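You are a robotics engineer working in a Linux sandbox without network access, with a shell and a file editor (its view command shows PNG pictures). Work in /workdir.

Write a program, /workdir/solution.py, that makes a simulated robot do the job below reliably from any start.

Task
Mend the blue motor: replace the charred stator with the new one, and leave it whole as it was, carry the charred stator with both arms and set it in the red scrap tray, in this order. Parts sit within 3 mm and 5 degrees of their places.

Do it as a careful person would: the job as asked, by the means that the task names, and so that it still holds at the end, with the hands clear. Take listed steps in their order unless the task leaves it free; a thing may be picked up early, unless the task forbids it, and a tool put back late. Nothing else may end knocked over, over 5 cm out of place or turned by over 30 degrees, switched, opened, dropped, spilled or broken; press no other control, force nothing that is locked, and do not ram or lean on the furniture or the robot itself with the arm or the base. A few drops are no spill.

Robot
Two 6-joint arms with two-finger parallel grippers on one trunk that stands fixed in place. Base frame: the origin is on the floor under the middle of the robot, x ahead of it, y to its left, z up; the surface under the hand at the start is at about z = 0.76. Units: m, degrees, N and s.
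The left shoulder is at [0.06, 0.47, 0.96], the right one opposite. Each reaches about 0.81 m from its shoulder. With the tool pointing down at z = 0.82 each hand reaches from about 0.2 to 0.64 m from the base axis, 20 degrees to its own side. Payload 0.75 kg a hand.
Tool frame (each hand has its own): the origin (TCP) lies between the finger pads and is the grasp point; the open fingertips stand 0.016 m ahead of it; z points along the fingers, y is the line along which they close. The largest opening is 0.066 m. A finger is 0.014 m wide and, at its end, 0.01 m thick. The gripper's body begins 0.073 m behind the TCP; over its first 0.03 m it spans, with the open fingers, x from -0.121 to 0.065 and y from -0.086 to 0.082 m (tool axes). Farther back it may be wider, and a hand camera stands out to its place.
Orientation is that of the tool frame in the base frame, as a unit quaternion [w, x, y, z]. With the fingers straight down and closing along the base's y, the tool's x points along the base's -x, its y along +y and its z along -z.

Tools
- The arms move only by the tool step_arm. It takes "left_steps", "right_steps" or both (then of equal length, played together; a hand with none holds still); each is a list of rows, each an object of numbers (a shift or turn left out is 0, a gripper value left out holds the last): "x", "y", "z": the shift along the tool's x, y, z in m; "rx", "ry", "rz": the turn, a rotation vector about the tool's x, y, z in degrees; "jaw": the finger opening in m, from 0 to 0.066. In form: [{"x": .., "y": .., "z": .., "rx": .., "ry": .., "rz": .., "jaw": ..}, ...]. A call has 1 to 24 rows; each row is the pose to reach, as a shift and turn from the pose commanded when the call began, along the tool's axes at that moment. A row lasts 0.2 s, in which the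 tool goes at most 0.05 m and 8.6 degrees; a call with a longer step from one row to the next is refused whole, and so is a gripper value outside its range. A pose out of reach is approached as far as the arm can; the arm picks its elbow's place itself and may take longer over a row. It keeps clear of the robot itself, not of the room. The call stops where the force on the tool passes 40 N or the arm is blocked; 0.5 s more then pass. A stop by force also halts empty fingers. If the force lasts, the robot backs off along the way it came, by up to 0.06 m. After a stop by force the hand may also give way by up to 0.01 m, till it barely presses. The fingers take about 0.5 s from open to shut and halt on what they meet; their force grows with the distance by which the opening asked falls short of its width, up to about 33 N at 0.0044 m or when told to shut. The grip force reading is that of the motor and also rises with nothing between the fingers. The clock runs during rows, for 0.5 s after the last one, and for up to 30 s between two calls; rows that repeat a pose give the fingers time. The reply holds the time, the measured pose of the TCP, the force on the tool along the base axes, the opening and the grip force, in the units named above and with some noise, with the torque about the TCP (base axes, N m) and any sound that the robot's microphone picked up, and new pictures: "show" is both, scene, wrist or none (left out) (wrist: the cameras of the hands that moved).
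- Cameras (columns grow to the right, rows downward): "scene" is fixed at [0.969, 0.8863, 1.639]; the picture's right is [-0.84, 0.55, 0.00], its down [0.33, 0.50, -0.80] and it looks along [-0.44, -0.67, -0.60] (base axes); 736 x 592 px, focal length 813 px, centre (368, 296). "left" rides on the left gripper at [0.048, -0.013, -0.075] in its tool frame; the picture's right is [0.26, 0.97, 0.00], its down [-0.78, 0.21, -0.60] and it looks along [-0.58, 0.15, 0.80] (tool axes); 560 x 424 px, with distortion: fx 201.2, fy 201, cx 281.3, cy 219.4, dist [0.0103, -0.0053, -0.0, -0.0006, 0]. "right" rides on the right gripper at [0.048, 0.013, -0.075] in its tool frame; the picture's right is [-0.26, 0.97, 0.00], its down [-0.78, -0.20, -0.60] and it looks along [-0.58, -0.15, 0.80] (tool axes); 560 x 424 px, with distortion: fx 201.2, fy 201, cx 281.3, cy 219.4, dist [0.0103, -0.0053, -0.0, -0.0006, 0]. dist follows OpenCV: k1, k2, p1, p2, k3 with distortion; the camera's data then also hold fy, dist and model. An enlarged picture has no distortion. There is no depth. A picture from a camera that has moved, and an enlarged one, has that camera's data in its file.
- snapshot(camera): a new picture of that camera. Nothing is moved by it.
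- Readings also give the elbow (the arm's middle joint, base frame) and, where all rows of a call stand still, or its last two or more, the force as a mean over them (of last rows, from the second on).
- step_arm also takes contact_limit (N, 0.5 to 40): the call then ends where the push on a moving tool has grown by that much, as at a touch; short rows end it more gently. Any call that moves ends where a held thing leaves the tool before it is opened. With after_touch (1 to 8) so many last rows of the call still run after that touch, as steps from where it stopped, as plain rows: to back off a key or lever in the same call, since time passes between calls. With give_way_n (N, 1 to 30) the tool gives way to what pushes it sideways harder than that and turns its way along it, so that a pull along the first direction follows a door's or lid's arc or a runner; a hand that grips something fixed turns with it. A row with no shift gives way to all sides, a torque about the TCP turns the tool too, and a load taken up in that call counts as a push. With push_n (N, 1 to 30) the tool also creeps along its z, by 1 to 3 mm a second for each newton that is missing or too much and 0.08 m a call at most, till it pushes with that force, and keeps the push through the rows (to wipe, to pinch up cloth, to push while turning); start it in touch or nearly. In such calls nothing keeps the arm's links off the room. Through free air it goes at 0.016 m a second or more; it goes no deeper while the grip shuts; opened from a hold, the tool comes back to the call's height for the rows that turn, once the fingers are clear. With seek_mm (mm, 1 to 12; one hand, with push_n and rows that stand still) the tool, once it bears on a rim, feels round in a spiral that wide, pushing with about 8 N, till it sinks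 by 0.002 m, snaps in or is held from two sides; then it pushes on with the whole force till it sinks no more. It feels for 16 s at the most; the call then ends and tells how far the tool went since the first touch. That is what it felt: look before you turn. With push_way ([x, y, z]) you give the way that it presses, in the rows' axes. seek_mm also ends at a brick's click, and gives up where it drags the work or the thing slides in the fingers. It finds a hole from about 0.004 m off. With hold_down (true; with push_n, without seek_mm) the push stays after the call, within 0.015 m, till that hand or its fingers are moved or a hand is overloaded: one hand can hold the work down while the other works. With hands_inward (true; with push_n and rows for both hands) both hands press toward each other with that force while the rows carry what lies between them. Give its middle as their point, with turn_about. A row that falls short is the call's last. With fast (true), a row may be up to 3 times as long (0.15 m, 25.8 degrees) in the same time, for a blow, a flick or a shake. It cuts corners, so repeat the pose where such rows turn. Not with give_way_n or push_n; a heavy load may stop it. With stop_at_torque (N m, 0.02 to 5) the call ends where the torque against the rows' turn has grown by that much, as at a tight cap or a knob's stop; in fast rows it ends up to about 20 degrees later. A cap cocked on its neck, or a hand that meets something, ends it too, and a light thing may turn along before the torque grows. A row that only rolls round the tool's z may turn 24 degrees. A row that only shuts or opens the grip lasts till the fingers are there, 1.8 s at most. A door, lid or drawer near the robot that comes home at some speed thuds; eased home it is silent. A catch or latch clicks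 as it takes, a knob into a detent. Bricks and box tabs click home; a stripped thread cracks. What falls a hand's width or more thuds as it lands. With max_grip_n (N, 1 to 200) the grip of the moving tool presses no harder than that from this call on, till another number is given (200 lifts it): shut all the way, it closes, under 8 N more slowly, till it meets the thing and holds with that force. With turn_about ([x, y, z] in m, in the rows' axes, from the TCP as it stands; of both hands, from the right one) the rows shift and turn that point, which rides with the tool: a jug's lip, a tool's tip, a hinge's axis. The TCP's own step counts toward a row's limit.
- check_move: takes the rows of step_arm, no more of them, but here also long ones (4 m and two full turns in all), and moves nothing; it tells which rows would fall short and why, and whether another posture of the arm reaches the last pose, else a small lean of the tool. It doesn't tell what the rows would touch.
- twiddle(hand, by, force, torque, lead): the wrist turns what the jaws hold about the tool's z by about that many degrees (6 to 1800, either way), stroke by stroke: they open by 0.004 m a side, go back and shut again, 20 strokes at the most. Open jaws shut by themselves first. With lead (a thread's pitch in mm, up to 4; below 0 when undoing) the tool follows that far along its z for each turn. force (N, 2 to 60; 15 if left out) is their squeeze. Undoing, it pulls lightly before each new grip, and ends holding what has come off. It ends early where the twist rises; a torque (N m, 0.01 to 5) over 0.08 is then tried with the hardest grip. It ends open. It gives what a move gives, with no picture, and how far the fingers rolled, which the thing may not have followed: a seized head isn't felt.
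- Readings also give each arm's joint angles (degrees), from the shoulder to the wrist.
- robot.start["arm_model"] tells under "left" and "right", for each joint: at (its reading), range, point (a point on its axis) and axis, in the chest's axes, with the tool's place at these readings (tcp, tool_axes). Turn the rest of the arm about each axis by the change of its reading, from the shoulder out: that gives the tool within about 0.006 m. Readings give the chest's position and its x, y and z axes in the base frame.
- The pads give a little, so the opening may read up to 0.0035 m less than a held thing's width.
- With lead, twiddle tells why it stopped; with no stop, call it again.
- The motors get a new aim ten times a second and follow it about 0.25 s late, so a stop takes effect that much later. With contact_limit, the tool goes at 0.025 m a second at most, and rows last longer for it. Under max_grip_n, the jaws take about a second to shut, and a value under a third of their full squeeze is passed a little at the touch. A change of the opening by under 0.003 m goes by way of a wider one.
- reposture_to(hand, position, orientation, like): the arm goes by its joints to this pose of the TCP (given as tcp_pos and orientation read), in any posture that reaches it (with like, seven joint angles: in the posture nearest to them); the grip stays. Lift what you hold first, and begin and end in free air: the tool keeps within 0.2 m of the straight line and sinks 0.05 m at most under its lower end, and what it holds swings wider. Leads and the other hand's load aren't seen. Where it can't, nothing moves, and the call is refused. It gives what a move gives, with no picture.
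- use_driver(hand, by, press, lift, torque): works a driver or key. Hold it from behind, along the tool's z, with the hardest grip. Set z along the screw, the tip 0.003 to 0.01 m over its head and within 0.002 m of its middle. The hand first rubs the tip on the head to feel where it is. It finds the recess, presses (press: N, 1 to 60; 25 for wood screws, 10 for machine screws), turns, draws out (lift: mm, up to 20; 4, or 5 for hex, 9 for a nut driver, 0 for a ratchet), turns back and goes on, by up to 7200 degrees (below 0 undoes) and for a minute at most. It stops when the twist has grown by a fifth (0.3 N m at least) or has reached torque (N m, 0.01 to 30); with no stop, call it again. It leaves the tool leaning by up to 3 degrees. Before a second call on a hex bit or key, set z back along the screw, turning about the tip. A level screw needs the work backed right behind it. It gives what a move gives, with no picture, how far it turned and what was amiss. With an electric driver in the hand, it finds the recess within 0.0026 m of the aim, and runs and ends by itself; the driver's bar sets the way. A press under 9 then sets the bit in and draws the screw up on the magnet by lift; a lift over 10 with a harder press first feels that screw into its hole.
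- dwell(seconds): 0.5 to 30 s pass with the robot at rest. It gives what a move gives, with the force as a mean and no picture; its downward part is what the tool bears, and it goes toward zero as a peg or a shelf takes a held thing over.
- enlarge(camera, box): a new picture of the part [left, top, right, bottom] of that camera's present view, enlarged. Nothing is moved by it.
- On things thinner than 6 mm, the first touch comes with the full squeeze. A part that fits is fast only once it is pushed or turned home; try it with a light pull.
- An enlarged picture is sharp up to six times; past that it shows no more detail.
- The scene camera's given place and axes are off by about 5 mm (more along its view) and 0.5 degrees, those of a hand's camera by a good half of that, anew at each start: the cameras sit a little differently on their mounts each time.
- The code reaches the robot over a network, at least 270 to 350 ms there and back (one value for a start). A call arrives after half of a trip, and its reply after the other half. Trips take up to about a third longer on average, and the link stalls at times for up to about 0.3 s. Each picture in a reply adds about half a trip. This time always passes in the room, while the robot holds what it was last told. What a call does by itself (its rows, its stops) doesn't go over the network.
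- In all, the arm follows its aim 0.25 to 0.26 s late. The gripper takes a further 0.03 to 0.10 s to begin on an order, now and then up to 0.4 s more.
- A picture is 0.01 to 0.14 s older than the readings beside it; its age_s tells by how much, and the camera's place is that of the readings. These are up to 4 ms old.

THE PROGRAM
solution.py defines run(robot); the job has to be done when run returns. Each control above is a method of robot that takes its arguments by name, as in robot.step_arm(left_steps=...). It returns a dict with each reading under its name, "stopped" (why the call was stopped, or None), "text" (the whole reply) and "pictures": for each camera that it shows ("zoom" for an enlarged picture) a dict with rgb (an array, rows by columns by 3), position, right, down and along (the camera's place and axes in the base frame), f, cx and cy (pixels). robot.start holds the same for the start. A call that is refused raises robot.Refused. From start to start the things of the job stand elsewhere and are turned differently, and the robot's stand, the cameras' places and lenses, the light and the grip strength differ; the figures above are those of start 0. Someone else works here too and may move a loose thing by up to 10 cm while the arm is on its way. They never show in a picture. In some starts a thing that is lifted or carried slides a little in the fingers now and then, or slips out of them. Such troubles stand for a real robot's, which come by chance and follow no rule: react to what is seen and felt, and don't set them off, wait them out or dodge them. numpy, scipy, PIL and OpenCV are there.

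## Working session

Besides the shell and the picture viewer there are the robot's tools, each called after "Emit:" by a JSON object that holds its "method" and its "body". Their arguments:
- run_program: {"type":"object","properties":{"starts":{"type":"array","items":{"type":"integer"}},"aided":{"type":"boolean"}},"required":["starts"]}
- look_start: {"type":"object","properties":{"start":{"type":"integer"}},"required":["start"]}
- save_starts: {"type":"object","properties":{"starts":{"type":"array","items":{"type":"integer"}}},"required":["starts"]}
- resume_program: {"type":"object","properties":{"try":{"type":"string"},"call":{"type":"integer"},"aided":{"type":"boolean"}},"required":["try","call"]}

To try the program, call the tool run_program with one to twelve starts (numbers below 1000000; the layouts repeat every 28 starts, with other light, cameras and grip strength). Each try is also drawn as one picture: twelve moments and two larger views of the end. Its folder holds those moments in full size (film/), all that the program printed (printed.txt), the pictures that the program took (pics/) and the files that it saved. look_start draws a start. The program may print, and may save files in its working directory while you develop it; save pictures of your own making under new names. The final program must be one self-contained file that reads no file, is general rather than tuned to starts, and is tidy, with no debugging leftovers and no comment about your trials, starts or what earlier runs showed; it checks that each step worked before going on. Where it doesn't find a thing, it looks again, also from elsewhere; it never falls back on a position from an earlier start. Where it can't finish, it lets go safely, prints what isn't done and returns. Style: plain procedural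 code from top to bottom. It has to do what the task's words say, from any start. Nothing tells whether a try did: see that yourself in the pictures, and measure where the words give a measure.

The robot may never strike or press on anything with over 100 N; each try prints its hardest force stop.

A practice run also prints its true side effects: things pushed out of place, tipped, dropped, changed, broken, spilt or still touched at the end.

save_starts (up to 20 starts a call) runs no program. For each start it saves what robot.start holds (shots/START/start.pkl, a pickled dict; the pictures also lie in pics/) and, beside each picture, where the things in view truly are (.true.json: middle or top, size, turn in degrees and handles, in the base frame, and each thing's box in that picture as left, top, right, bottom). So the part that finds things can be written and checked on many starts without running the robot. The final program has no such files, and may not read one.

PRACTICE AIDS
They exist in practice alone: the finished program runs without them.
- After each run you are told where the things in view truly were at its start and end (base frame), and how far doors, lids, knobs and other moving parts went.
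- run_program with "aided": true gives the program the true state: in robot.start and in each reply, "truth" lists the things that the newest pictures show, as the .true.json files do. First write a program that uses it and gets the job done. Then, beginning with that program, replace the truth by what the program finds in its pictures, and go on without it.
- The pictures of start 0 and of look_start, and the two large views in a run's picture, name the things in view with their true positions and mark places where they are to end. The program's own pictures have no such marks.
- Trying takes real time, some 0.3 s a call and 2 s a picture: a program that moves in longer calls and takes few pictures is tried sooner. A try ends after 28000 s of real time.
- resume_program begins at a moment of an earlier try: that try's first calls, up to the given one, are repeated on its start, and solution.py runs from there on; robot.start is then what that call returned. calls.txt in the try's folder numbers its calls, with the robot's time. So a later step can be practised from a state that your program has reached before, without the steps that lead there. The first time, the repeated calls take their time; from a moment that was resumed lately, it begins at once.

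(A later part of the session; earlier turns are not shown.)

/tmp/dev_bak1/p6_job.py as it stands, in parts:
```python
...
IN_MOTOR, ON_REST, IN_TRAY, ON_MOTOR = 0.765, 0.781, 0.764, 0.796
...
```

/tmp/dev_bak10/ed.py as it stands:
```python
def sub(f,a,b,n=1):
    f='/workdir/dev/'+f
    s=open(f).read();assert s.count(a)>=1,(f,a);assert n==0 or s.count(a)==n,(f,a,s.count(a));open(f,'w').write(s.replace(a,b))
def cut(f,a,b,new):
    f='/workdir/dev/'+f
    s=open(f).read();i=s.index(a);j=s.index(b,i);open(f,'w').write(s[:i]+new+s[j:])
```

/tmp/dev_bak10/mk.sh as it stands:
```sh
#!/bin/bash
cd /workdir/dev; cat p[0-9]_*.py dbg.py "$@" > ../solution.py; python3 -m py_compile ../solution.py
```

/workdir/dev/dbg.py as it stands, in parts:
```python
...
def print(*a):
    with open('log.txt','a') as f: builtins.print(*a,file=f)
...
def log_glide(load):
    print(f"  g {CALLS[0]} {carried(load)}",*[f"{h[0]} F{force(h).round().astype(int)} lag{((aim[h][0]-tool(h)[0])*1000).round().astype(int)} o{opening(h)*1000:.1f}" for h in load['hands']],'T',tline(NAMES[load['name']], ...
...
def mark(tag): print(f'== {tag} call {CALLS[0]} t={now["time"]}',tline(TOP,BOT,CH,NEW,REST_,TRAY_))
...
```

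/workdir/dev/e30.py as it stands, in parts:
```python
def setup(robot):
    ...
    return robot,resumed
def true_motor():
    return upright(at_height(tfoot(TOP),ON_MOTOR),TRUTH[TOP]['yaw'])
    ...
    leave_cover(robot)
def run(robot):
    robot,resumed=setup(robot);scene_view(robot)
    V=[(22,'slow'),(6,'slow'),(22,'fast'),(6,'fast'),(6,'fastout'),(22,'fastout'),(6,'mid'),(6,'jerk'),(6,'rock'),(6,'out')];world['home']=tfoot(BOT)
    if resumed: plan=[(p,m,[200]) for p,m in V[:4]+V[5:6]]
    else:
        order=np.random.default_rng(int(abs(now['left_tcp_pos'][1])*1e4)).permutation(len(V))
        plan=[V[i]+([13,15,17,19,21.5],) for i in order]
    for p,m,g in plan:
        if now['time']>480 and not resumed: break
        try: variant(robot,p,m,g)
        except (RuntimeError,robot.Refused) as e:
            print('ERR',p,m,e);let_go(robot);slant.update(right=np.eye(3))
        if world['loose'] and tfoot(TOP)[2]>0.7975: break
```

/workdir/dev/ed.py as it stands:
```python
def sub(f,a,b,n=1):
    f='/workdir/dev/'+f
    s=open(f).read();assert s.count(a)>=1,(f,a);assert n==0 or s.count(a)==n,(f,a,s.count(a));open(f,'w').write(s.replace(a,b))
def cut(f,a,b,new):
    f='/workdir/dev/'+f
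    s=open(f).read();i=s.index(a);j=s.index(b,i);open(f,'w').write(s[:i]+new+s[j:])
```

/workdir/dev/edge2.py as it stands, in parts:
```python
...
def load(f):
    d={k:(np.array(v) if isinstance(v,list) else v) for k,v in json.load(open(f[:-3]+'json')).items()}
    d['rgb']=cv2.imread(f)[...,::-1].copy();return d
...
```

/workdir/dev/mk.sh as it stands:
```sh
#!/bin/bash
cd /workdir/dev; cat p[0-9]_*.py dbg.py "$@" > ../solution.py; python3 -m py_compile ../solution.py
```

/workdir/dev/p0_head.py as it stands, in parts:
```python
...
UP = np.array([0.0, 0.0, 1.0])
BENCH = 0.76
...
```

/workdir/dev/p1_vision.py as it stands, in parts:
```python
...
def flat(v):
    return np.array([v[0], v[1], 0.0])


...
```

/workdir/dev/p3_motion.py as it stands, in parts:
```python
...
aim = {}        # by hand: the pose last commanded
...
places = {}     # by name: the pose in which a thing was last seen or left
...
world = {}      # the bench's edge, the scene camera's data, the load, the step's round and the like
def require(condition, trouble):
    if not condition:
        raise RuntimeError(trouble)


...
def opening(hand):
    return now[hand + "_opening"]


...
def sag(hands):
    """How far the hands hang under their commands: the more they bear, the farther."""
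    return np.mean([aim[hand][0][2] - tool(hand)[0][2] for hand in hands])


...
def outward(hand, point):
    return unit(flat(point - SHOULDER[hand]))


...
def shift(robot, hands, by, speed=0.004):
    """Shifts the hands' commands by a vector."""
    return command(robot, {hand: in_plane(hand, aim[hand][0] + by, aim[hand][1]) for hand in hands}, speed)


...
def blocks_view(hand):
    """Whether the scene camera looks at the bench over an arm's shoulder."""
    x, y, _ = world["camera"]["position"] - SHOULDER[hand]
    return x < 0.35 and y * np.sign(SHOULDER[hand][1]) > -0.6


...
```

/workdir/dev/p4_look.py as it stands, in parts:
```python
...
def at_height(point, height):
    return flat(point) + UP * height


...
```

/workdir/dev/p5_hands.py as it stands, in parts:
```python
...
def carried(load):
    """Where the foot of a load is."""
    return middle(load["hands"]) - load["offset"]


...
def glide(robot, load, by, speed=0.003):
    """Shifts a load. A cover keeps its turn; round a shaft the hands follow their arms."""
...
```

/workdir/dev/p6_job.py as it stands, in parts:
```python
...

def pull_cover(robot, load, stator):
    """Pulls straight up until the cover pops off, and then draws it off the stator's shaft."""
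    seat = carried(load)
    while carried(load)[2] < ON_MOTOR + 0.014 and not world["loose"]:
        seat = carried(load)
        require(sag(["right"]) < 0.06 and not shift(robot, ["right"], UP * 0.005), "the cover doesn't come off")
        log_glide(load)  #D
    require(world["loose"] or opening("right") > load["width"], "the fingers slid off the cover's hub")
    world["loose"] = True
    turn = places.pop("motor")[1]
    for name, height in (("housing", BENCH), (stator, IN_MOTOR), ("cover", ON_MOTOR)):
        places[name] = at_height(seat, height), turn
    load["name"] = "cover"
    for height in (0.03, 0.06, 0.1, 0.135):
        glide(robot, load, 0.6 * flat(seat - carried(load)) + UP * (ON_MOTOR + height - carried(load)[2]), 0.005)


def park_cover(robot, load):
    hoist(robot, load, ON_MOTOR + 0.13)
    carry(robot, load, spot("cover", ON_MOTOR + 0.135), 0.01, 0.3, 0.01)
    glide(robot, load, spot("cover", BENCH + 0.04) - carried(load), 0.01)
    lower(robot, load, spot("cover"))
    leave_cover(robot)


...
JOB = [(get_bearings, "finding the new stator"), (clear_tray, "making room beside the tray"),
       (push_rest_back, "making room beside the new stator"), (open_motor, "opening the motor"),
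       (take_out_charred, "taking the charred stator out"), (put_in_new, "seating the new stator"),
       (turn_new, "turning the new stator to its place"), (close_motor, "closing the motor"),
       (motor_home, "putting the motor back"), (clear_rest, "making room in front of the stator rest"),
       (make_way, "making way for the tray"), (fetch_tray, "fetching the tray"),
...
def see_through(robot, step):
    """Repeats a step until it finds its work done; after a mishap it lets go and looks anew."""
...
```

```bash
cd /workdir; rm -rf /tmp/dev_bak11; cp -r dev /tmp/dev_bak11; cat > /tmp/e.py <<'P'
from ed import *
s=open('p6_job.py').read()
a=s.index('def pull_cover');b=s.index('def park_cover')
s=s[:a]+'''def pull_cover(robot, load, stator):
    """Pops the cover off, and then draws it off the stator's shaft.

    The pull is brisk, or the fingers would creep off the hub. It leans outward, as a pulling arm gives way inward.
    """
    hand, seat, start = "right", carried(load), aim["right"][0]
    for strain, speed in ((0.017, 0.004), (0.058, 0.025), (0.072, 0.025)):
        if world["loose"] or shift(robot, [hand], (strain - sag([hand])) * (UP + 0.4 * outward(hand, seat)), speed):
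            break
        log_glide(load)  #D
        world["loose"] |= carried(load)[2] > ON_MOTOR + 0.014 and opening(hand) > load["width"]
    require(world["loose"], "the cover doesn't come off")
    leaned, turn = flat(aim[hand][0] - start), places.pop("motor")[1]
    seat, load["name"] = seat - 0.2 * leaned, "cover"
    for name, height in (("housing", BENCH), (stator, IN_MOTOR), ("cover", ON_MOTOR)):
        places[name] = at_height(seat, height), turn
    shift(robot, [hand], -0.8 * leaned, 0.006)
    log_glide(load)  #D
    for height in (0.03, 0.06, 0.1, 0.135):
        rise = max(ON_MOTOR + height - carried(load)[2], 0)
        glide(robot, load, 0.6 * flat(seat - carried(load)) + UP * rise, 0.005)


'''+s[b:]
open('p6_job.py','w').write(s)
P
cd dev; PYTHONPATH=. python3 /tmp/e.py; cd ..
python3 - <<'P'
s=open('/workdir/dev/e30.py').read()
open('/workdir/dev/e31.py','w').write(s[:s.index('def true_motor')]+'''def run(robot):
    robot,resumed=setup(robot)
    world["by hand"]=blocks_view("right")
    for step,_ in JOB[:4]:
        if not see_through(robot,step): print('FAILED');return
    mark('end')
''')
P
dev/mk.sh e31.py
```

```text
(no output)
```

```bash
cd /workdir/dev; cat > /tmp/e.py <<'P'
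from ed import *
sub('p6_job.py','''        if world["loose"] or shift(robot, [hand], (strain - sag([hand])) * (UP + 0.4 * outward(hand, seat)), speed):
            break
        log_glide(load)  #D
        world["loose"] |= carried(load)[2] > ON_MOTOR + 0.014 and opening(hand) > load["width"]
''','''        if world["loose"]:
            break
        stopped = shift(robot, [hand], (strain - sag([hand])) * (UP + 0.4 * outward(hand, seat)), speed)
        log_glide(load)  #D
        if stopped or opening(hand) < load["width"]:
            break
        world["loose"] |= carried(load)[2] > ON_MOTOR + 0.014
''')
P
PYTHONPATH=. python3 /tmp/e.py; cd ..; dev/mk.sh e31.py
```

```text
(no output)
```

Emit:
{"method": "resume_program", "body": {"try": "066_start612", "call": 141, "aided": true}}

```text
start 612: the program ran to its end; ended at 322 s after 83 calls; force stops 1, the hardest at 40 N; side effects: none; picture: runs/071_start612/film.png
truly, at the start (base frame, m): blue fan bottom cover middle [0.503, -0.196, 0.778], turned -97.0 degrees; new stator middle [0.511, 0.019, 0.853], turned -111.0 degrees; blue fan top cover middle [0.503, -0.196, 0.818], turned -97.0 degrees; charred stator middle [0.503, -0.196, 0.837], turned -97.0 degrees; scrap top [0.51, 0.254, 0.764], turned -94.0 degrees; stator rest middle [0.511, 0.019, 0.775], turned -111.0 degrees; red scrap tray middle [0.51, 0.254, 0.777], turned -94.0 degrees; wire brush middle [0.685, 0.17, 0.78], turned 87.0 degrees
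truly, at the end (base frame, m): blue fan bottom cover middle [0.437, -0.149, 0.778], turned -92.0 degrees; new stator middle [0.547, -0.003, 0.853], turned -121.0 degrees; blue fan rotor ring middle [0.437, -0.149, 0.793], turned -92.0 degrees; blue fan top cover middle [0.503, -0.384, 0.782], turned -94.0 degrees; charred stator middle [0.437, -0.149, 0.837], turned -94.0 degrees; scrap top [0.509, 0.277, 0.764], turned -95.0 degrees; red scrap tray middle [0.509, 0.277, 0.777], turned -95.0 degrees
truly, parts that move: tare key slides from 0 (shut) to 2 (open) mm: -0 at the start, -0 to -0 on the way, -0 at the end; turn counter turns from 0 (shut) to 360 (open) degrees: 0 at the start, 0 to 0 on the way, 0 at the end
```

Emit:
{"method": "run_program", "body": {"starts": [492,464,604,473,401,458,443,616,612,421,471,436], "aided": true}}

```text
start 492: the program ran to its end; ended at 264 s after 154 calls; force stops 1, the hardest at 40 N; side effects: none; picture: runs/072_start492/film.png
truly, at the start (base frame, m): blue fan bottom cover middle [0.585, -0.268, 0.778], turned -109.0 degrees; new stator middle [0.571, -0.017, 0.853], turned -76.0 degrees; blue fan top cover middle [0.585, -0.268, 0.818], turned -109.0 degrees; charred stator middle [0.585, -0.268, 0.837], turned -109.0 degrees; scrap top [0.616, 0.275, 0.764], turned -92.0 degrees; stator rest middle [0.571, -0.017, 0.775], turned -76.0 degrees; red scrap tray middle [0.616, 0.275, 0.777], turned -92.0 degrees; black cone middle [0.56, -0.83, 0.778], turned -90.0 degrees
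truly, at the end (base frame, m): blue fan bottom cover middle [0.528, -0.105, 0.778], turned -107.0 degrees; new stator middle [0.636, 0.038, 0.853], turned -72.0 degrees; blue fan rotor ring middle [0.528, -0.105, 0.793], turned -107.0 degrees; blue fan top cover middle [0.6, -0.355, 0.782], turned -109.0 degrees; charred stator middle [0.523, -0.111, 0.841], turned -106.0 degrees; scrap top [0.616, 0.315, 0.764], turned -91.0 degrees; red scrap tray middle [0.616, 0.315, 0.777], turned -91.0 degrees
truly, parts that move: tare key slides from 0 (shut) to 2 (open) mm: -0 at the start, -0 to -0 on the way, -0 at the end; turn counter turns from 0 (shut) to 360 (open) degrees: 0 at the start, 0 to 0 on the way, 0 at the end

start 464: the program ran to its end; ended at 177 s after 104 calls; force stops 1, the hardest at 40 N; side effects: none; picture: runs/072_start464/film.png
truly, at the start (base frame, m): blue fan bottom cover middle [0.585, -0.268, 0.778], turned -109.0 degrees; new stator middle [0.571, -0.017, 0.853], turned -76.0 degrees; blue fan top cover middle [0.585, -0.268, 0.818], turned -109.0 degrees; charred stator middle [0.585, -0.268, 0.837], turned -109.0 degrees; scrap top [0.616, 0.275, 0.764], turned -92.0 degrees; stator rest middle [0.571, -0.017, 0.775], turned -76.0 degrees
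truly, at the end (base frame, m): blue fan bottom cover middle [0.525, -0.103, 0.778], turned -108.0 degrees; new stator middle [0.629, 0.032, 0.853], turned -72.0 degrees; blue fan rotor ring middle [0.525, -0.103, 0.793], turned -108.0 degrees; blue fan top cover middle [0.604, -0.344, 0.782], turned -110.0 degrees; charred stator middle [0.528, -0.111, 0.841], turned -103.0 degrees; scrap top [0.615, 0.313, 0.764], turned -92.0 degrees; red scrap tray middle [0.615, 0.313, 0.777], turned -92.0 degrees
truly, parts that move: tare key slides from 0 (shut) to 2 (open) mm: -0 at the start, -0 to -0 on the way, -0 at the end; turn counter turns from 0 (shut) to 360 (open) degrees: 0 at the start, 0 to 0 on the way, 0 at the end

start 604: the program ran to its end; ended at 181 s after 105 calls; force stops 0; side effects: none; picture: runs/072_start604/film.png
truly, at the start (base frame, m): blue fan bottom cover middle [0.585, -0.268, 0.778], turned -109.0 degrees; new stator middle [0.571, -0.017, 0.853], turned -76.0 degrees; blue fan top cover middle [0.585, -0.268, 0.818], turned -109.0 degrees; charred stator middle [0.585, -0.268, 0.837], turned -109.0 degrees; scrap top [0.615, 0.275, 0.764], turned -92.0 degrees; black cone middle [0.56, -0.83, 0.778], turned -90.0 degrees; stator rest middle [0.571, -0.017, 0.775], turned -76.0 degrees; cone holder middle [0.59, -0.83, 0.768], turned 0.0 degrees
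truly, at the end (base frame, m): blue fan bottom cover middle [0.524, -0.116, 0.778], turned -109.0 degrees; new stator middle [0.623, 0.027, 0.853], turned -74.0 degrees; blue fan rotor ring middle [0.524, -0.116, 0.793], turned -109.0 degrees; blue fan top cover middle [0.602, -0.355, 0.782], turned -110.0 degrees; charred stator middle [0.524, -0.116, 0.837], turned -108.0 degrees; scrap top [0.615, 0.312, 0.764], turned -92.0 degrees; red scrap tray middle [0.615, 0.312, 0.777], turned -92.0 degrees
truly, parts that move: tare key slides from 0 (shut) to 2 (open) mm: -0 at the start, -0 to -0 on the way, -0 at the end; turn counter turns from 0 (shut) to 360 (open) degrees: 0 at the start, 0 to 0 on the way, 0 at the end; combination pliers handle turns from 0 (shut) to 32 (open) degrees: 0 at the start, 0 to 0 on the way, 0 at the end

start 473: the program ran to its end; ended at 142 s after 83 calls; force stops 0; side effects: none; picture: runs/072_start473/film.png
truly, at the start (base frame, m): blue fan bottom cover middle [0.501, -0.182, 0.778], turned -81.0 degrees; new stator middle [0.529, 0.039, 0.853], turned -78.0 degrees; blue fan top cover middle [0.501, -0.182, 0.818], turned -81.0 degrees; charred stator middle [0.501, -0.182, 0.837], turned -81.0 degrees; scrap top [0.54, 0.283, 0.764], turned -98.0 degrees; stator rest middle [0.529, 0.039, 0.775], turned -78.0 degrees; grey fan top cover middle [0.758, -0.378, 0.833], turned 130.0 degrees; tare key middle [0.704, -0.142, 0.781], slid to -0.0 (shut 0.0, open 0.002); grey fan stator middle [0.758, -0.378, 0.853], turned 130.0 degrees; grey fan bottom cover middle [0.758, -0.378, 0.794], turned 130.0 degrees; red scrap tray middle [0.54, 0.283, 0.777], turned -98.0 degrees
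truly, at the end (base frame, m): blue fan bottom cover middle [0.436, -0.135, 0.778], turned -76.0 degrees; new stator middle [0.558, 0.006, 0.853], turned -77.0 degrees; blue fan rotor ring middle [0.436, -0.135, 0.793], turned -76.0 degrees; blue fan top cover middle [0.505, -0.373, 0.782], turned -80.0 degrees; charred stator middle [0.436, -0.135, 0.837], turned -75.0 degrees; scrap top [0.54, 0.283, 0.764], turned -98.0 degrees; red scrap tray middle [0.54, 0.283, 0.777], turned -98.0 degrees
truly, parts that move: tare key slides from 0 (shut) to 2 (open) mm: -0 at the start, -0 to -0 on the way, -0 at the end; turn counter turns from 0 (shut) to 360 (open) degrees: 0 at the start, 0 to 0 on the way, 0 at the end; combination pliers handle turns from 0 (shut) to 32 (open) degrees: 0 at the start, 0 to 0 on the way, 0 at the end

start 401: the program ran to its end; ended at 177 s after 101 calls; force stops 0; side effects: none; picture: runs/072_start401/film.png
truly, at the start (base frame, m): blue fan bottom cover middle [0.534, -0.257, 0.778], turned -98.0 degrees; new stator middle [0.577, -0.058, 0.853], turned -91.0 degrees; blue fan top cover middle [0.534, -0.257, 0.818], turned -98.0 degrees; charred stator middle [0.534, -0.257, 0.837], turned -98.0 degrees; scrap top [0.589, 0.173, 0.764], turned -92.0 degrees; stator rest middle [0.578, -0.058, 0.775], turned -91.0 degrees; red scrap tray middle [0.589, 0.173, 0.777], turned -92.0 degrees; wire brush middle [0.735, 0.07, 0.78], turned 87.0 degrees
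truly, at the end (base frame, m): blue fan bottom cover middle [0.484, -0.128, 0.778], turned -97.0 degrees; new stator middle [0.595, 0.017, 0.853], turned -84.0 degrees; blue fan rotor ring middle [0.484, -0.128, 0.793], turned -97.0 degrees; blue fan top cover middle [0.551, -0.368, 0.782], turned -99.0 degrees; charred stator middle [0.484, -0.128, 0.837], turned -98.0 degrees; scrap top [0.589, 0.289, 0.764], turned -92.0 degrees; red scrap tray middle [0.589, 0.289, 0.777], turned -92.0 degrees
truly, parts that move: tare key slides from 0 (shut) to 2 (open) mm: -0 at the start, -0 to -0 on the way, -0 at the end

start 458: the program ran to its end; ended at 182 s after 106 calls; force stops 0; side effects: none; picture: runs/072_start458/film.png
truly, at the start (base frame, m): blue fan bottom cover middle [0.551, -0.234, 0.778], turned -95.0 degrees; new stator middle [0.53, 0.024, 0.853], turned -94.0 degrees; blue fan top cover middle [0.551, -0.234, 0.818], turned -95.0 degrees; charred stator middle [0.551, -0.234, 0.837], turned -95.0 degrees; scrap top [0.592, 0.274, 0.764], turned -88.0 degrees; stator rest middle [0.53, 0.024, 0.775], turned -94.0 degrees; red scrap tray middle [0.592, 0.274, 0.777], turned -88.0 degrees
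truly, at the end (base frame, m): blue fan bottom cover middle [0.483, -0.129, 0.778], turned -89.0 degrees; new stator middle [0.584, 0.014, 0.853], turned -98.0 degrees; blue fan rotor ring middle [0.483, -0.129, 0.793], turned -89.0 degrees; blue fan top cover middle [0.555, -0.367, 0.782], turned -93.0 degrees; charred stator middle [0.483, -0.129, 0.837], turned -89.0 degrees; scrap top [0.593, 0.302, 0.764], turned -87.0 degrees; red scrap tray middle [0.593, 0.302, 0.777], turned -87.0 degrees
truly, parts that move: tare key slides from 0 (shut) to 2 (open) mm: -0 at the start, -0 to -0 on the way, -0 at the end; turn counter turns from 0 (shut) to 360 (open) degrees: 0 at the start, 0 to 0 on the way, 0 at the end

start 443: the program ran to its end; ended at 169 s after 102 calls; force stops 0; side effects: none; picture: runs/072_start443/film.png
truly, at the start (base frame, m): blue fan bottom cover middle [0.537, -0.216, 0.778], turned -91.0 degrees; new stator middle [0.585, 0.0, 0.853], turned -89.0 degrees; blue fan top cover middle [0.537, -0.216, 0.818], turned -91.0 degrees; charred stator middle [0.537, -0.216, 0.837], turned -91.0 degrees; scrap top [0.552, 0.241, 0.764], turned -91.0 degrees; stator rest middle [0.585, 0.0, 0.775], turned -89.0 degrees; red scrap tray middle [0.552, 0.241, 0.777], turned -91.0 degrees; wire brush middle [0.735, 0.12, 0.78], turned 87.0 degrees
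truly, at the end (base frame, m): blue fan bottom cover middle [0.485, -0.136, 0.778], turned -85.0 degrees; new stator middle [0.585, 0.004, 0.853], turned -92.0 degrees; blue fan rotor ring middle [0.485, -0.136, 0.793], turned -85.0 degrees; blue fan top cover middle [0.554, -0.366, 0.782], turned -88.0 degrees; charred stator middle [0.485, -0.136, 0.837], turned -85.0 degrees; scrap top [0.551, 0.29, 0.764], turned -91.0 degrees; red scrap tray middle [0.551, 0.29, 0.777], turned -91.0 degrees
truly, parts that move: tare key slides from 0 (shut) to 2 (open) mm: -0 at the start, -0 to -0 on the way, -0 at the end

start 616: the program ran to its end; ended at 141 s after 82 calls; force stops 0; side effects: none; picture: runs/072_start616/film.png
truly, at the start (base frame, m): blue fan bottom cover middle [0.511, -0.281, 0.778], turned -90.0 degrees; new stator middle [0.509, 0.032, 0.853], turned -55.0 degrees; blue fan top cover middle [0.511, -0.281, 0.818], turned -90.0 degrees; charred stator middle [0.511, -0.281, 0.837], turned -90.0 degrees; scrap top [0.544, 0.28, 0.764], turned -85.0 degrees; stator rest middle [0.509, 0.032, 0.775], turned -55.0 degrees; red scrap tray middle [0.544, 0.28, 0.777], turned -85.0 degrees; wire brush middle [0.685, 0.17, 0.78], turned 87.0 degrees; grey fan top cover middle [0.758, -0.378, 0.833], turned 130.0 degrees; grey fan stator middle [0.758, -0.378, 0.853], turned 130.0 degrees
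truly, at the end (base frame, m): blue fan bottom cover middle [0.434, -0.143, 0.778], turned -88.0 degrees; new stator middle [0.548, -0.001, 0.853], turned -56.0 degrees; blue fan rotor ring middle [0.434, -0.143, 0.793], turned -88.0 degrees; blue fan top cover middle [0.502, -0.38, 0.782], turned -91.0 degrees; charred stator middle [0.434, -0.143, 0.837], turned -88.0 degrees; scrap top [0.544, 0.28, 0.764], turned -85.0 degrees; red scrap tray middle [0.544, 0.28, 0.777], turned -85.0 degrees
truly, parts that move: tare key slides from 0 (shut) to 2 (open) mm: -0 at the start, -0 to -0 on the way, -0 at the end; turn counter turns from 0 (shut) to 360 (open) degrees: 0 at the start, 0 to 0 on the way, 0 at the end

start 612: the program ran to its end; ended at 168 s after 104 calls; force stops 0; side effects: none; picture: runs/072_start612/film.png
truly, at the start (base frame, m): blue fan bottom cover middle [0.503, -0.196, 0.778], turned -97.0 degrees; new stator middle [0.511, 0.019, 0.853], turned -111.0 degrees; blue fan top cover middle [0.503, -0.196, 0.818], turned -97.0 degrees; charred stator middle [0.503, -0.196, 0.837], turned -97.0 degrees; scrap top [0.51, 0.254, 0.764], turned -94.0 degrees; stator rest middle [0.511, 0.019, 0.775], turned -111.0 degrees; red scrap tray middle [0.51, 0.254, 0.777], turned -94.0 degrees; wire brush middle [0.685, 0.17, 0.78], turned 87.0 degrees
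truly, at the end (base frame, m): blue fan bottom cover middle [0.433, -0.141, 0.778], turned -94.0 degrees; new stator middle [0.559, -0.001, 0.853], turned -116.0 degrees; blue fan rotor ring middle [0.433, -0.141, 0.793], turned -94.0 degrees; blue fan top cover middle [0.501, -0.385, 0.782], turned -97.0 degrees; charred stator middle [0.433, -0.14, 0.837], turned -94.0 degrees; scrap top [0.51, 0.278, 0.764], turned -95.0 degrees; red scrap tray middle [0.51, 0.278, 0.777], turned -95.0 degrees
truly, parts that move: tare key slides from 0 (shut) to 2 (open) mm: -0 at the start, -0 to -0 on the way, -0 at the end; turn counter turns from 0 (shut) to 360 (open) degrees: 0 at the start, 0 to 0 on the way, 0 at the end

start 421: the program ran to its end; ended at 173 s after 104 calls; force stops 0; side effects: none; picture: runs/072_start421/film.png
truly, at the start (base frame, m): blue fan bottom cover middle [0.521, -0.183, 0.778], turned -88.0 degrees; new stator middle [0.529, 0.028, 0.853], turned -81.0 degrees; blue fan top cover middle [0.521, -0.183, 0.818], turned -88.0 degrees; charred stator middle [0.521, -0.183, 0.837], turned -88.0 degrees; scrap top [0.508, 0.23, 0.764], turned -91.0 degrees; stator rest middle [0.529, 0.028, 0.775], turned -81.0 degrees; red scrap tray middle [0.508, 0.23, 0.777], turned -91.0 degrees; tare key middle [0.704, -0.142, 0.781], slid to -0.0 (shut 0.0, open 0.002)
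truly, at the end (base frame, m): blue fan bottom cover middle [0.437, -0.141, 0.778], turned -84.0 degrees; new stator middle [0.553, 0.003, 0.853], turned -77.0 degrees; blue fan rotor ring middle [0.437, -0.141, 0.793], turned -84.0 degrees; blue fan top cover middle [0.502, -0.379, 0.782], turned -87.0 degrees; charred stator middle [0.438, -0.151, 0.841], turned -84.0 degrees; scrap top [0.507, 0.274, 0.764], turned -91.0 degrees; red scrap tray middle [0.507, 0.274, 0.777], turned -91.0 degrees
truly, parts that move: tare key slides from 0 (shut) to 2 (open) mm: -0 at the start, -0 to -0 on the way, -0 at the end; turn counter turns from 0 (shut) to 360 (open) degrees: 0 at the start, 0 to 0 on the way, 0 at the end

start 471: the program ran to its end; ended at 240 s after 146 calls; force stops 0; side effects: none; picture: runs/072_start471/film.png
truly, at the start (base frame, m): blue fan bottom cover middle [0.537, -0.216, 0.778], turned -91.0 degrees; new stator middle [0.585, 0.0, 0.853], turned -89.0 degrees; blue fan top cover middle [0.537, -0.216, 0.818], turned -91.0 degrees; charred stator middle [0.537, -0.216, 0.837], turned -91.0 degrees; scrap top [0.552, 0.241, 0.764], turned -91.0 degrees; stator rest middle [0.585, 0.0, 0.775], turned -89.0 degrees; red scrap tray middle [0.552, 0.241, 0.777], turned -91.0 degrees
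truly, at the end (base frame, m): blue fan bottom cover middle [0.489, -0.133, 0.778], turned -87.0 degrees; new stator middle [0.597, 0.02, 0.853], turned -93.0 degrees; blue fan rotor ring middle [0.489, -0.133, 0.793], turned -87.0 degrees; blue fan top cover middle [0.554, -0.369, 0.782], turned -90.0 degrees; charred stator middle [0.488, -0.133, 0.837], turned -86.0 degrees; scrap top [0.552, 0.289, 0.764], turned -91.0 degrees; red scrap tray middle [0.552, 0.289, 0.777], turned -91.0 degrees
truly, parts that move: tare key slides from 0 (shut) to 2 (open) mm: -0 at the start, -0 to -0 on the way, -0 at the end

start 436: the program ran to its end; ended at 219 s after 128 calls; force stops 1, the hardest at 40 N; side effects: none; picture: runs/072_start436/film.png
truly, at the start (base frame, m): blue fan bottom cover middle [0.585, -0.268, 0.778], turned -109.0 degrees; new stator middle [0.571, -0.017, 0.853], turned -76.0 degrees; blue fan top cover middle [0.585, -0.268, 0.818], turned -109.0 degrees; charred stator middle [0.585, -0.268, 0.837], turned -109.0 degrees; scrap top [0.616, 0.275, 0.764], turned -92.0 degrees; stator rest middle [0.571, -0.017, 0.775], turned -76.0 degrees; red scrap tray middle [0.616, 0.275, 0.777], turned -92.0 degrees
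truly, at the end (base frame, m): blue fan bottom cover middle [0.533, -0.111, 0.778], turned -109.0 degrees; new stator middle [0.633, 0.03, 0.853], turned -72.0 degrees; blue fan rotor ring middle [0.533, -0.111, 0.793], turned -109.0 degrees; blue fan top cover middle [0.603, -0.35, 0.782], turned -110.0 degrees; charred stator middle [0.534, -0.122, 0.841], turned -107.0 degrees; scrap top [0.617, 0.311, 0.764], turned -91.0 degrees; red scrap tray middle [0.617, 0.311, 0.777], turned -91.0 degrees
truly, parts that move: tare key slides from 0 (shut) to 2 (open) mm: -0 at the start, -0 to -0 on the way, -0 at the end; turn counter turns from 0 (shut) to 360 (open) degrees: 0 at the start, 0 to 0 on the way, 0 at the end
```

```bash
cd /workdir; for r in $(ls runs | grep -E "^07[12]"); do echo "## $r $(grep -m1 '^hub' runs/$r/log.txt | awk '{print $NF}')"; awk '/^== pop/{n=0} {n++} /^== pop/,/^== open_motor/{ if (n<=8 && n>1 || /Trouble|STOP|heard/) print }' runs/$r/log.txt | sed -E 's/ +/ /g; s/\[ /[/g; s/ \]/]/g; s/([\[ -])0\./\1./g; s/ g [0-9]+ //; s/\| bott//; s/T top//' | cut -c1-140; done
```

```text
## 071_start612 23.0
[.4405 -.1461 .7959] r F[1 0 -7] lag[6 5 17] o42.2  [.438 -.148 .796] y-92 t0  [.438 -.148 .76] y-92 t0
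 TEXT 282.6 heard: pop
[.4495 -.1382 .8217] r F[-2 -2 -8] lag[10 7 32] o42.2  [.445 -.141 .822] y-92 t2  [.437 -.149 .76] y-92 t0
[.4416 -.1449 .8302] r F[7 6 -6] lag[5 3 24] o42.2  [.438 -.148 .83] y-92 t1  [.437 -.149 .76] y-92 t0
[.4416 -.1463 .8325] r F[8 7 -5] lag[3 3 21] o42.2  [.439 -.148 .832] y-93 t1  [.437 -.149 .76] y-92 t0
[.4388 -.1485 .8511] r F[1 1 -9] lag[5 5 26] o42.2  [.436 -.151 .851] y-93 t1  [.437 -.149 .76] y-92 t0
[.4397 -.1475 .8956] r F[1 1 -8] lag[5 4 27] o42.2  [.436 -.15 .896] y-93 t1  [.437 -.149 .76] y-92 t0
## 072_start401 20.4
[.4859 -.1249 .7961] r F[-5 -3 -6] lag[7 5 17] o42.7  [.483 -.129 .796] y-97 t0  [.483 -.129 .76] y-97 t0
 TEXT 137.6 heard: pop
[.4967 -.1161 .8277] r F[-6 -6 -6] lag[9 6 26] o42.7  [.494 -.121 .827] y-97 t1  [.484 -.128 .76] y-97 t0
[.4873 -.1235 .827] r F[9 6 -6] lag[5 3 27] o42.7  [.485 -.128 .826] y-97 t0  [.484 -.128 .76] y-97 t0
[.4873 -.1258 .8272] r F[9 7 -6] lag[4 4 27] o42.7  [.486 -.129 .826] y-100 t3  [.484 -.128 .76] y-97 t0
[.4851 -.1255 .8516] r F[2 3 -9] lag[5 4 31] o42.7  [.484 -.13 .851] y-100 t3  [.484 -.128 .76] y-97 t0
[.4873 -.124 .896] r F[2 2 -8] lag[3 3 31] o42.7  [.487 -.128 .895] y-100 t3  [.484 -.128 .76] y-97 t0
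## 072_start421 21.0
[.4388 -.1391 .797] r F[-4 -3 -9] lag[10 3 16] o42.6  [.435 -.141 .796] y-84 t0  [.435 -.141 .76] y-84 t0
 TEXT 132.9 heard: pop
[.4494 -.1314 .826] r F[-5 -3 -9] lag[12 6 29] o42.4  [.445 -.134 .823] y-86 t2  [.437 -.14 .76] y-84 t0
[.4422 -.138 .8313] r F[8 8 -6] lag[6 2 24] o42.4  [.439 -.14 .829] y-86 t1  [.437 -.14 .76] y-84 t0
[.4413 -.1396 .8331] r F[8 6 -6] lag[5 2 22] o42.4  [.439 -.14 .831] y-88 t3  [.437 -.14 .76] y-84 t0
[.4377 -.1416 .8503] r F[2 2 -10] lag[6 5 28] o42.4  [.436 -.143 .848] y-88 t2  [.437 -.14 .76] y-84 t0
[.4403 -.1403 .8966] r F[1 0 -7] lag[4 5 27] o42.4  [.439 -.142 .894] y-88 t3  [.437 -.141 .76] y-84 t0
## 072_start436 33.1
[.5302 -.1221 .7958] r F[-6 -4 -7] lag[6 4 17] o42.5  [.53 -.114 .796] y-108 t0  [.53 -.114 .76] y-108 t0
 TEXT 175.0 heard: pop
[.5421 -.1134 .8349] r F[-13 -10 -3] lag[8 5 19] o42.5  [.543 -.107 .835] y-109 t1  [.531 -.114 .76] y-109 t0
[.5308 -.1214 .8231] r F[10 8 -6] lag[6 3 31] o42.5  [.531 -.115 .823] y-109 t0  [.531 -.113 .76] y-109 t0
[.531 -.1232 .8258] r F[11 9 -6] lag[5 4 31] o42.5  [.532 -.115 .826] y-111 t3  [.531 -.113 .76] y-109 t0
[.5295 -.1231 .8511] r F[3 3 -9] lag[5 4 36] o42.5  [.531 -.116 .852] y-111 t2  [.531 -.114 .76] y-109 t0
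[.5271 -.1248 .8717] r F[6 3 -19] lag[8 5 60] o42.5  [.528 -.119 .872] y-111 t1  [.531 -.114 .76] y-109 t0
 STOP 187.0 stopped in row 3 (right hand): the force on the tool passed its limit at 40 N (the readings are from after the stop); the comman
## 072_start443 24.3
[.4795 -.1361 .7963] r F[-5 -2 -7] lag[6 5 17] o42.3  [.485 -.136 .796] y-85 t0  [.485 -.136 .76] y-85 t0
 TEXT 131.7 heard: pop
[.4894 -.1285 .8267] r F[-8 -5 -6] lag[9 7 28] o42.3  [.493 -.131 .826] y-85 t6  [.485 -.136 .76] y-85 t0
[.4806 -.1351 .8274] r F[9 8 -6] lag[5 3 27] o42.3  [.485 -.137 .827] y-85 t5  [.485 -.136 .76] y-85 t0
[.4804 -.1367 .8279] r F[9 7 -6] lag[4 4 26] o42.3  [.486 -.138 .827] y-89 t3  [.485 -.136 .76] y-85 t0
[.477 -.1369 .8516] r F[3 2 -8] lag[6 4 31] o42.3  [.482 -.138 .85] y-89 t3  [.485 -.136 .76] y-85 t0
[.4795 -.1355 .8958] r F[2 2 -8] lag[5 2 31] o42.3  [.485 -.137 .895] y-88 t3  [.485 -.136 .76] y-85 t0
## 072_start458 22.2
[.4796 -.1294 .7968] r F[-4 -1 -8] lag[9 1 17] o42.2  [.481 -.129 .796] y-90 t0  [.481 -.129 .76] y-90 t0
 TEXT 142.5 heard: pop
[.4908 -.122 .827] r F[-7 -4 -7] lag[11 4 28] o42.2  [.492 -.123 .826] y-90 t0  [.483 -.129 .76] y-89 t0
[.4821 -.1298 .8281] r F[8 7 -4] lag[6 1 27] o42.2  [.484 -.13 .827] y-90 t0  [.483 -.129 .76] y-89 t0
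[.4809 -.1312 .8286] r F[8 7 -7] lag[5 2 26] o42.2  [.484 -.13 .828] y-98 t3  [.483 -.129 .76] y-89 t0
[.4791 -.1317 .852] r F[2 2 -9] lag[6 4 30] o42.2  [.483 -.131 .852] y-98 t3  [.483 -.129 .76] y-89 t0
[.481 -.1295 .896] r F[1 2 -8] lag[4 2 30] o42.2  [.485 -.13 .896] y-99 t3  [.483 -.129 .76] y-89 t0
## 072_start464 21.2
[.5231 -.1153 .7956] r F[-5 -3 -6] lag[6 4 17] o42.5  [.524 -.107 .796] y-108 t0  [.524 -.107 .76] y-108 t0
 TEXT 132.8 heard: pop
[.5339 -.1063 .8319] r F[-10 -7 -4] lag[8 5 22] o42.5  [.535 -.099 .831] y-109 t0  [.525 -.106 .76] y-109 t0
[.5236 -.1143 .824] r F[12 9 -5] lag[5 3 30] o42.5  [.524 -.107 .823] y-109 t0  [.525 -.106 .76] y-108 t0
[.5226 -.1157 .8261] r F[11 9 -6] lag[5 3 30] o42.5  [.524 -.108 .825] y-110 t2  [.525 -.106 .76] y-108 t0
[.5212 -.1175 .8511] r F[2 2 -9] lag[7 4 34] o42.5  [.523 -.11 .851] y-111 t2  [.525 -.106 .76] y-109 t0
[.52 -.1176 .8743] r F[3 3 -19] lag[9 5 56] o42.5  [.522 -.112 .874] y-111 t1  [.525 -.106 .76] y-109 t0
 STOP 144.7 stopped in row 5 (right hand): the force on the tool passed its limit at 40 N (the readings are from after the stop); the comman
## 072_start471 32.9
[.4891 -.1289 .7961] r F[-4 -2 -8] lag[7 4 17] o42.4  [.488 -.133 .796] y-87 t0  [.488 -.133 .76] y-87 t0
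 TEXT 201.3 heard: pop
[.499 -.121 .8274] r F[-7 -4 -7] lag[10 7 27] o42.4  [.498 -.126 .827] y-87 t1  [.488 -.133 .76] y-87 t0
[.4907 -.1278 .8286] r F[9 7 -5] lag[5 3 26] o42.4  [.489 -.133 .829] y-87 t0  [.489 -.133 .76] y-87 t0
[.4901 -.1292 .8284] r F[9 6 -6] lag[4 3 26] o42.4  [.49 -.133 .828] y-90 t2  [.489 -.133 .76] y-87 t0
[.4879 -.1299 .8522] r F[4 2 -8] lag[5 3 30] o42.4  [.488 -.134 .852] y-90 t2  [.489 -.133 .76] y-87 t0
[.489 -.1291 .8945] r F[1 0 -8] lag[5 2 31] o42.4  [.489 -.134 .894] y-90 t2  [.489 -.133 .76] y-87 t0
## 072_start473 21.1
[.434 -.1348 .797] r F[-7 -4 -9] lag[8 5 17] o42.7  [.434 -.136 .796] y-76 t0  [.434 -.136 .76] y-76 t0
 TEXT 101.9 heard: pop
[.445 -.1259 .8259] r F[-5 -3 -8] lag[9 7 29] o42.7  [.445 -.128 .825] y-76 t1  [.436 -.135 .76] y-76 t0
[.4372 -.1324 .8319] r F[8 6 -5] lag[4 2 23] o42.7  [.437 -.134 .831] y-76 t0  [.436 -.135 .76] y-76 t0
[.4356 -.1354 .8332] r F[8 7 -5] lag[3 3 22] o42.7  [.437 -.136 .832] y-81 t3  [.436 -.135 .76] y-76 t0
[.4317 -.1382 .8504] r F[2 2 -9] lag[6 5 27] o42.7  [.433 -.139 .849] y-81 t2  [.436 -.135 .76] y-76 t0
[.4331 -.1351 .8955] r F[1 1 -8] lag[5 3 28] o42.7  [.435 -.136 .894] y-81 t2  [.436 -.135 .76] y-76 t0
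## 072_start492 26.3
[.5256 -.1112 .7956] r F[-5 -4 -6] lag[6 4 17] o42.2  [.525 -.108 .796] y-107 t0  [.525 -.108 .76] y-107 t0
 TEXT 219.2 heard: pop
[.5357 -.1023 .8304] r F[-8 -7 -4] lag[9 5 23] o42.2  [.535 -.1 .83] y-108 t1  [.525 -.107 .76] y-108 t0
[.5248 -.1109 .8235] r F[10 9 -5] lag[6 3 30] o42.2  [.524 -.108 .823] y-108 t1  [.525 -.107 .76] y-108 t0
[.526 -.1124 .8256] r F[12 8 -6] lag[5 4 30] o42.2  [.526 -.109 .826] y-110 t3  [.525 -.107 .76] y-108 t0
[.5247 -.112 .8515] r F[2 3 -9] lag[5 3 35] o42.2  [.525 -.109 .852] y-110 t3  [.525 -.107 .76] y-108 t0
[.5216 -.114 .8734] r F[3 3 -20] lag[8 5 58] o42.2  [.522 -.113 .874] y-111 t1  [.525 -.107 .76] y-108 t0
 STOP 231.2 stopped in row 3 (right hand): the force on the tool passed its limit at 40 N (the readings are from after the stop); the comman
## 072_start604 30.2
[.5222 -.1224 .7953] r F[-6 -3 -6] lag[6 4 17] o42.4  [.523 -.116 .796] y-109 t0  [.523 -.116 .76] y-109 t0
 TEXT 139.7 heard: pop
[.5332 -.1135 .83] r F[-10 -9 -4] lag[8 5 23] o42.4  [.534 -.108 .83] y-109 t0  [.524 -.115 .76] y-109 t0
[.5227 -.1223 .8236] r F[12 9 -5] lag[5 4 30] o42.4  [.523 -.117 .824] y-109 t0  [.524 -.115 .76] y-109 t0
[.5222 -.1227 .8266] r F[11 9 -6] lag[5 3 29] o42.4  [.524 -.116 .827] y-110 t2  [.524 -.115 .76] y-109 t0
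[.5208 -.1242 .852] r F[7 5 -7] lag[6 4 33] o42.4  [.523 -.119 .853] y-111 t2  [.524 -.115 .76] y-109 t0
[.5221 -.1218 .8949] r F[2 1 -6] lag[5 2 34] o42.4  [.524 -.117 .896] y-111 t2  [.524 -.116 .76] y-109 t0
## 072_start612 23.1
[.4366 -.1377 .796] r F[-3 -3 -8] lag[7 5 17] o42.3  [.434 -.14 .796] y-94 t0  [.434 -.14 .76] y-94 t0
 TEXT 129.2 heard: pop
[.4454 -.1298 .8222] r F[-3 -3 -10] lag[10 8 32] o42.3  [.441 -.133 .821] y-94 t2  [.433 -.141 .76] y-94 t0
[.4385 -.1361 .8303] r F[7 6 -6] lag[4 3 24] o42.3  [.435 -.139 .829] y-94 t1  [.433 -.141 .76] y-94 t0
[.4378 -.1377 .8314] r F[7 6 -6] lag[4 4 23] o42.3  [.435 -.14 .83] y-96 t2  [.433 -.141 .76] y-94 t0
[.4347 -.1401 .8528] r F[2 2 -8] lag[6 6 26] o42.3  [.432 -.143 .852] y-96 t2  [.433 -.141 .76] y-94 t0
[.4365 -.1365 .8943] r F[1 1 -9] lag[5 3 28] o42.3  [.433 -.139 .894] y-96 t2  [.433 -.141 .76] y-94 t0
## 072_start616 20.4
[.4294 -.1421 .7971] r F[-5 -4 -7] lag[6 5 17] o42.2  [.434 -.144 .796] y-88 t0  [.434 -.144 .76] y-88 t0
 TEXT 102.2 heard: pop
[.4393 -.1336 .8251] r F[-3 -5 -8] lag[9 8 30] o42.2  [.442 -.135 .823] y-88 t1  [.434 -.143 .76] y-88 t0
[.4314 -.1409 .8321] r F[8 7 -5] lag[4 4 23] o42.2  [.435 -.142 .83] y-88 t0  [.434 -.143 .76] y-88 t0
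[.4304 -.1426 .8322] r F[8 7 -6] lag[3 4 23] o42.2  [.434 -.144 .83] y-91 t2  [.434 -.143 .76] y-88 t0
[.4279 -.1445 .8516] r F[2 2 -9] lag[5 6 27] o42.2  [.431 -.145 .849] y-91 t1  [.434 -.143 .76] y-88 t0
[.4295 -.1421 .8966] r F[0 0 -8] lag[3 4 27] o42.2  [.432 -.142 .895] y-90 t1  [.434 -.143 .76] y-88 t0
```

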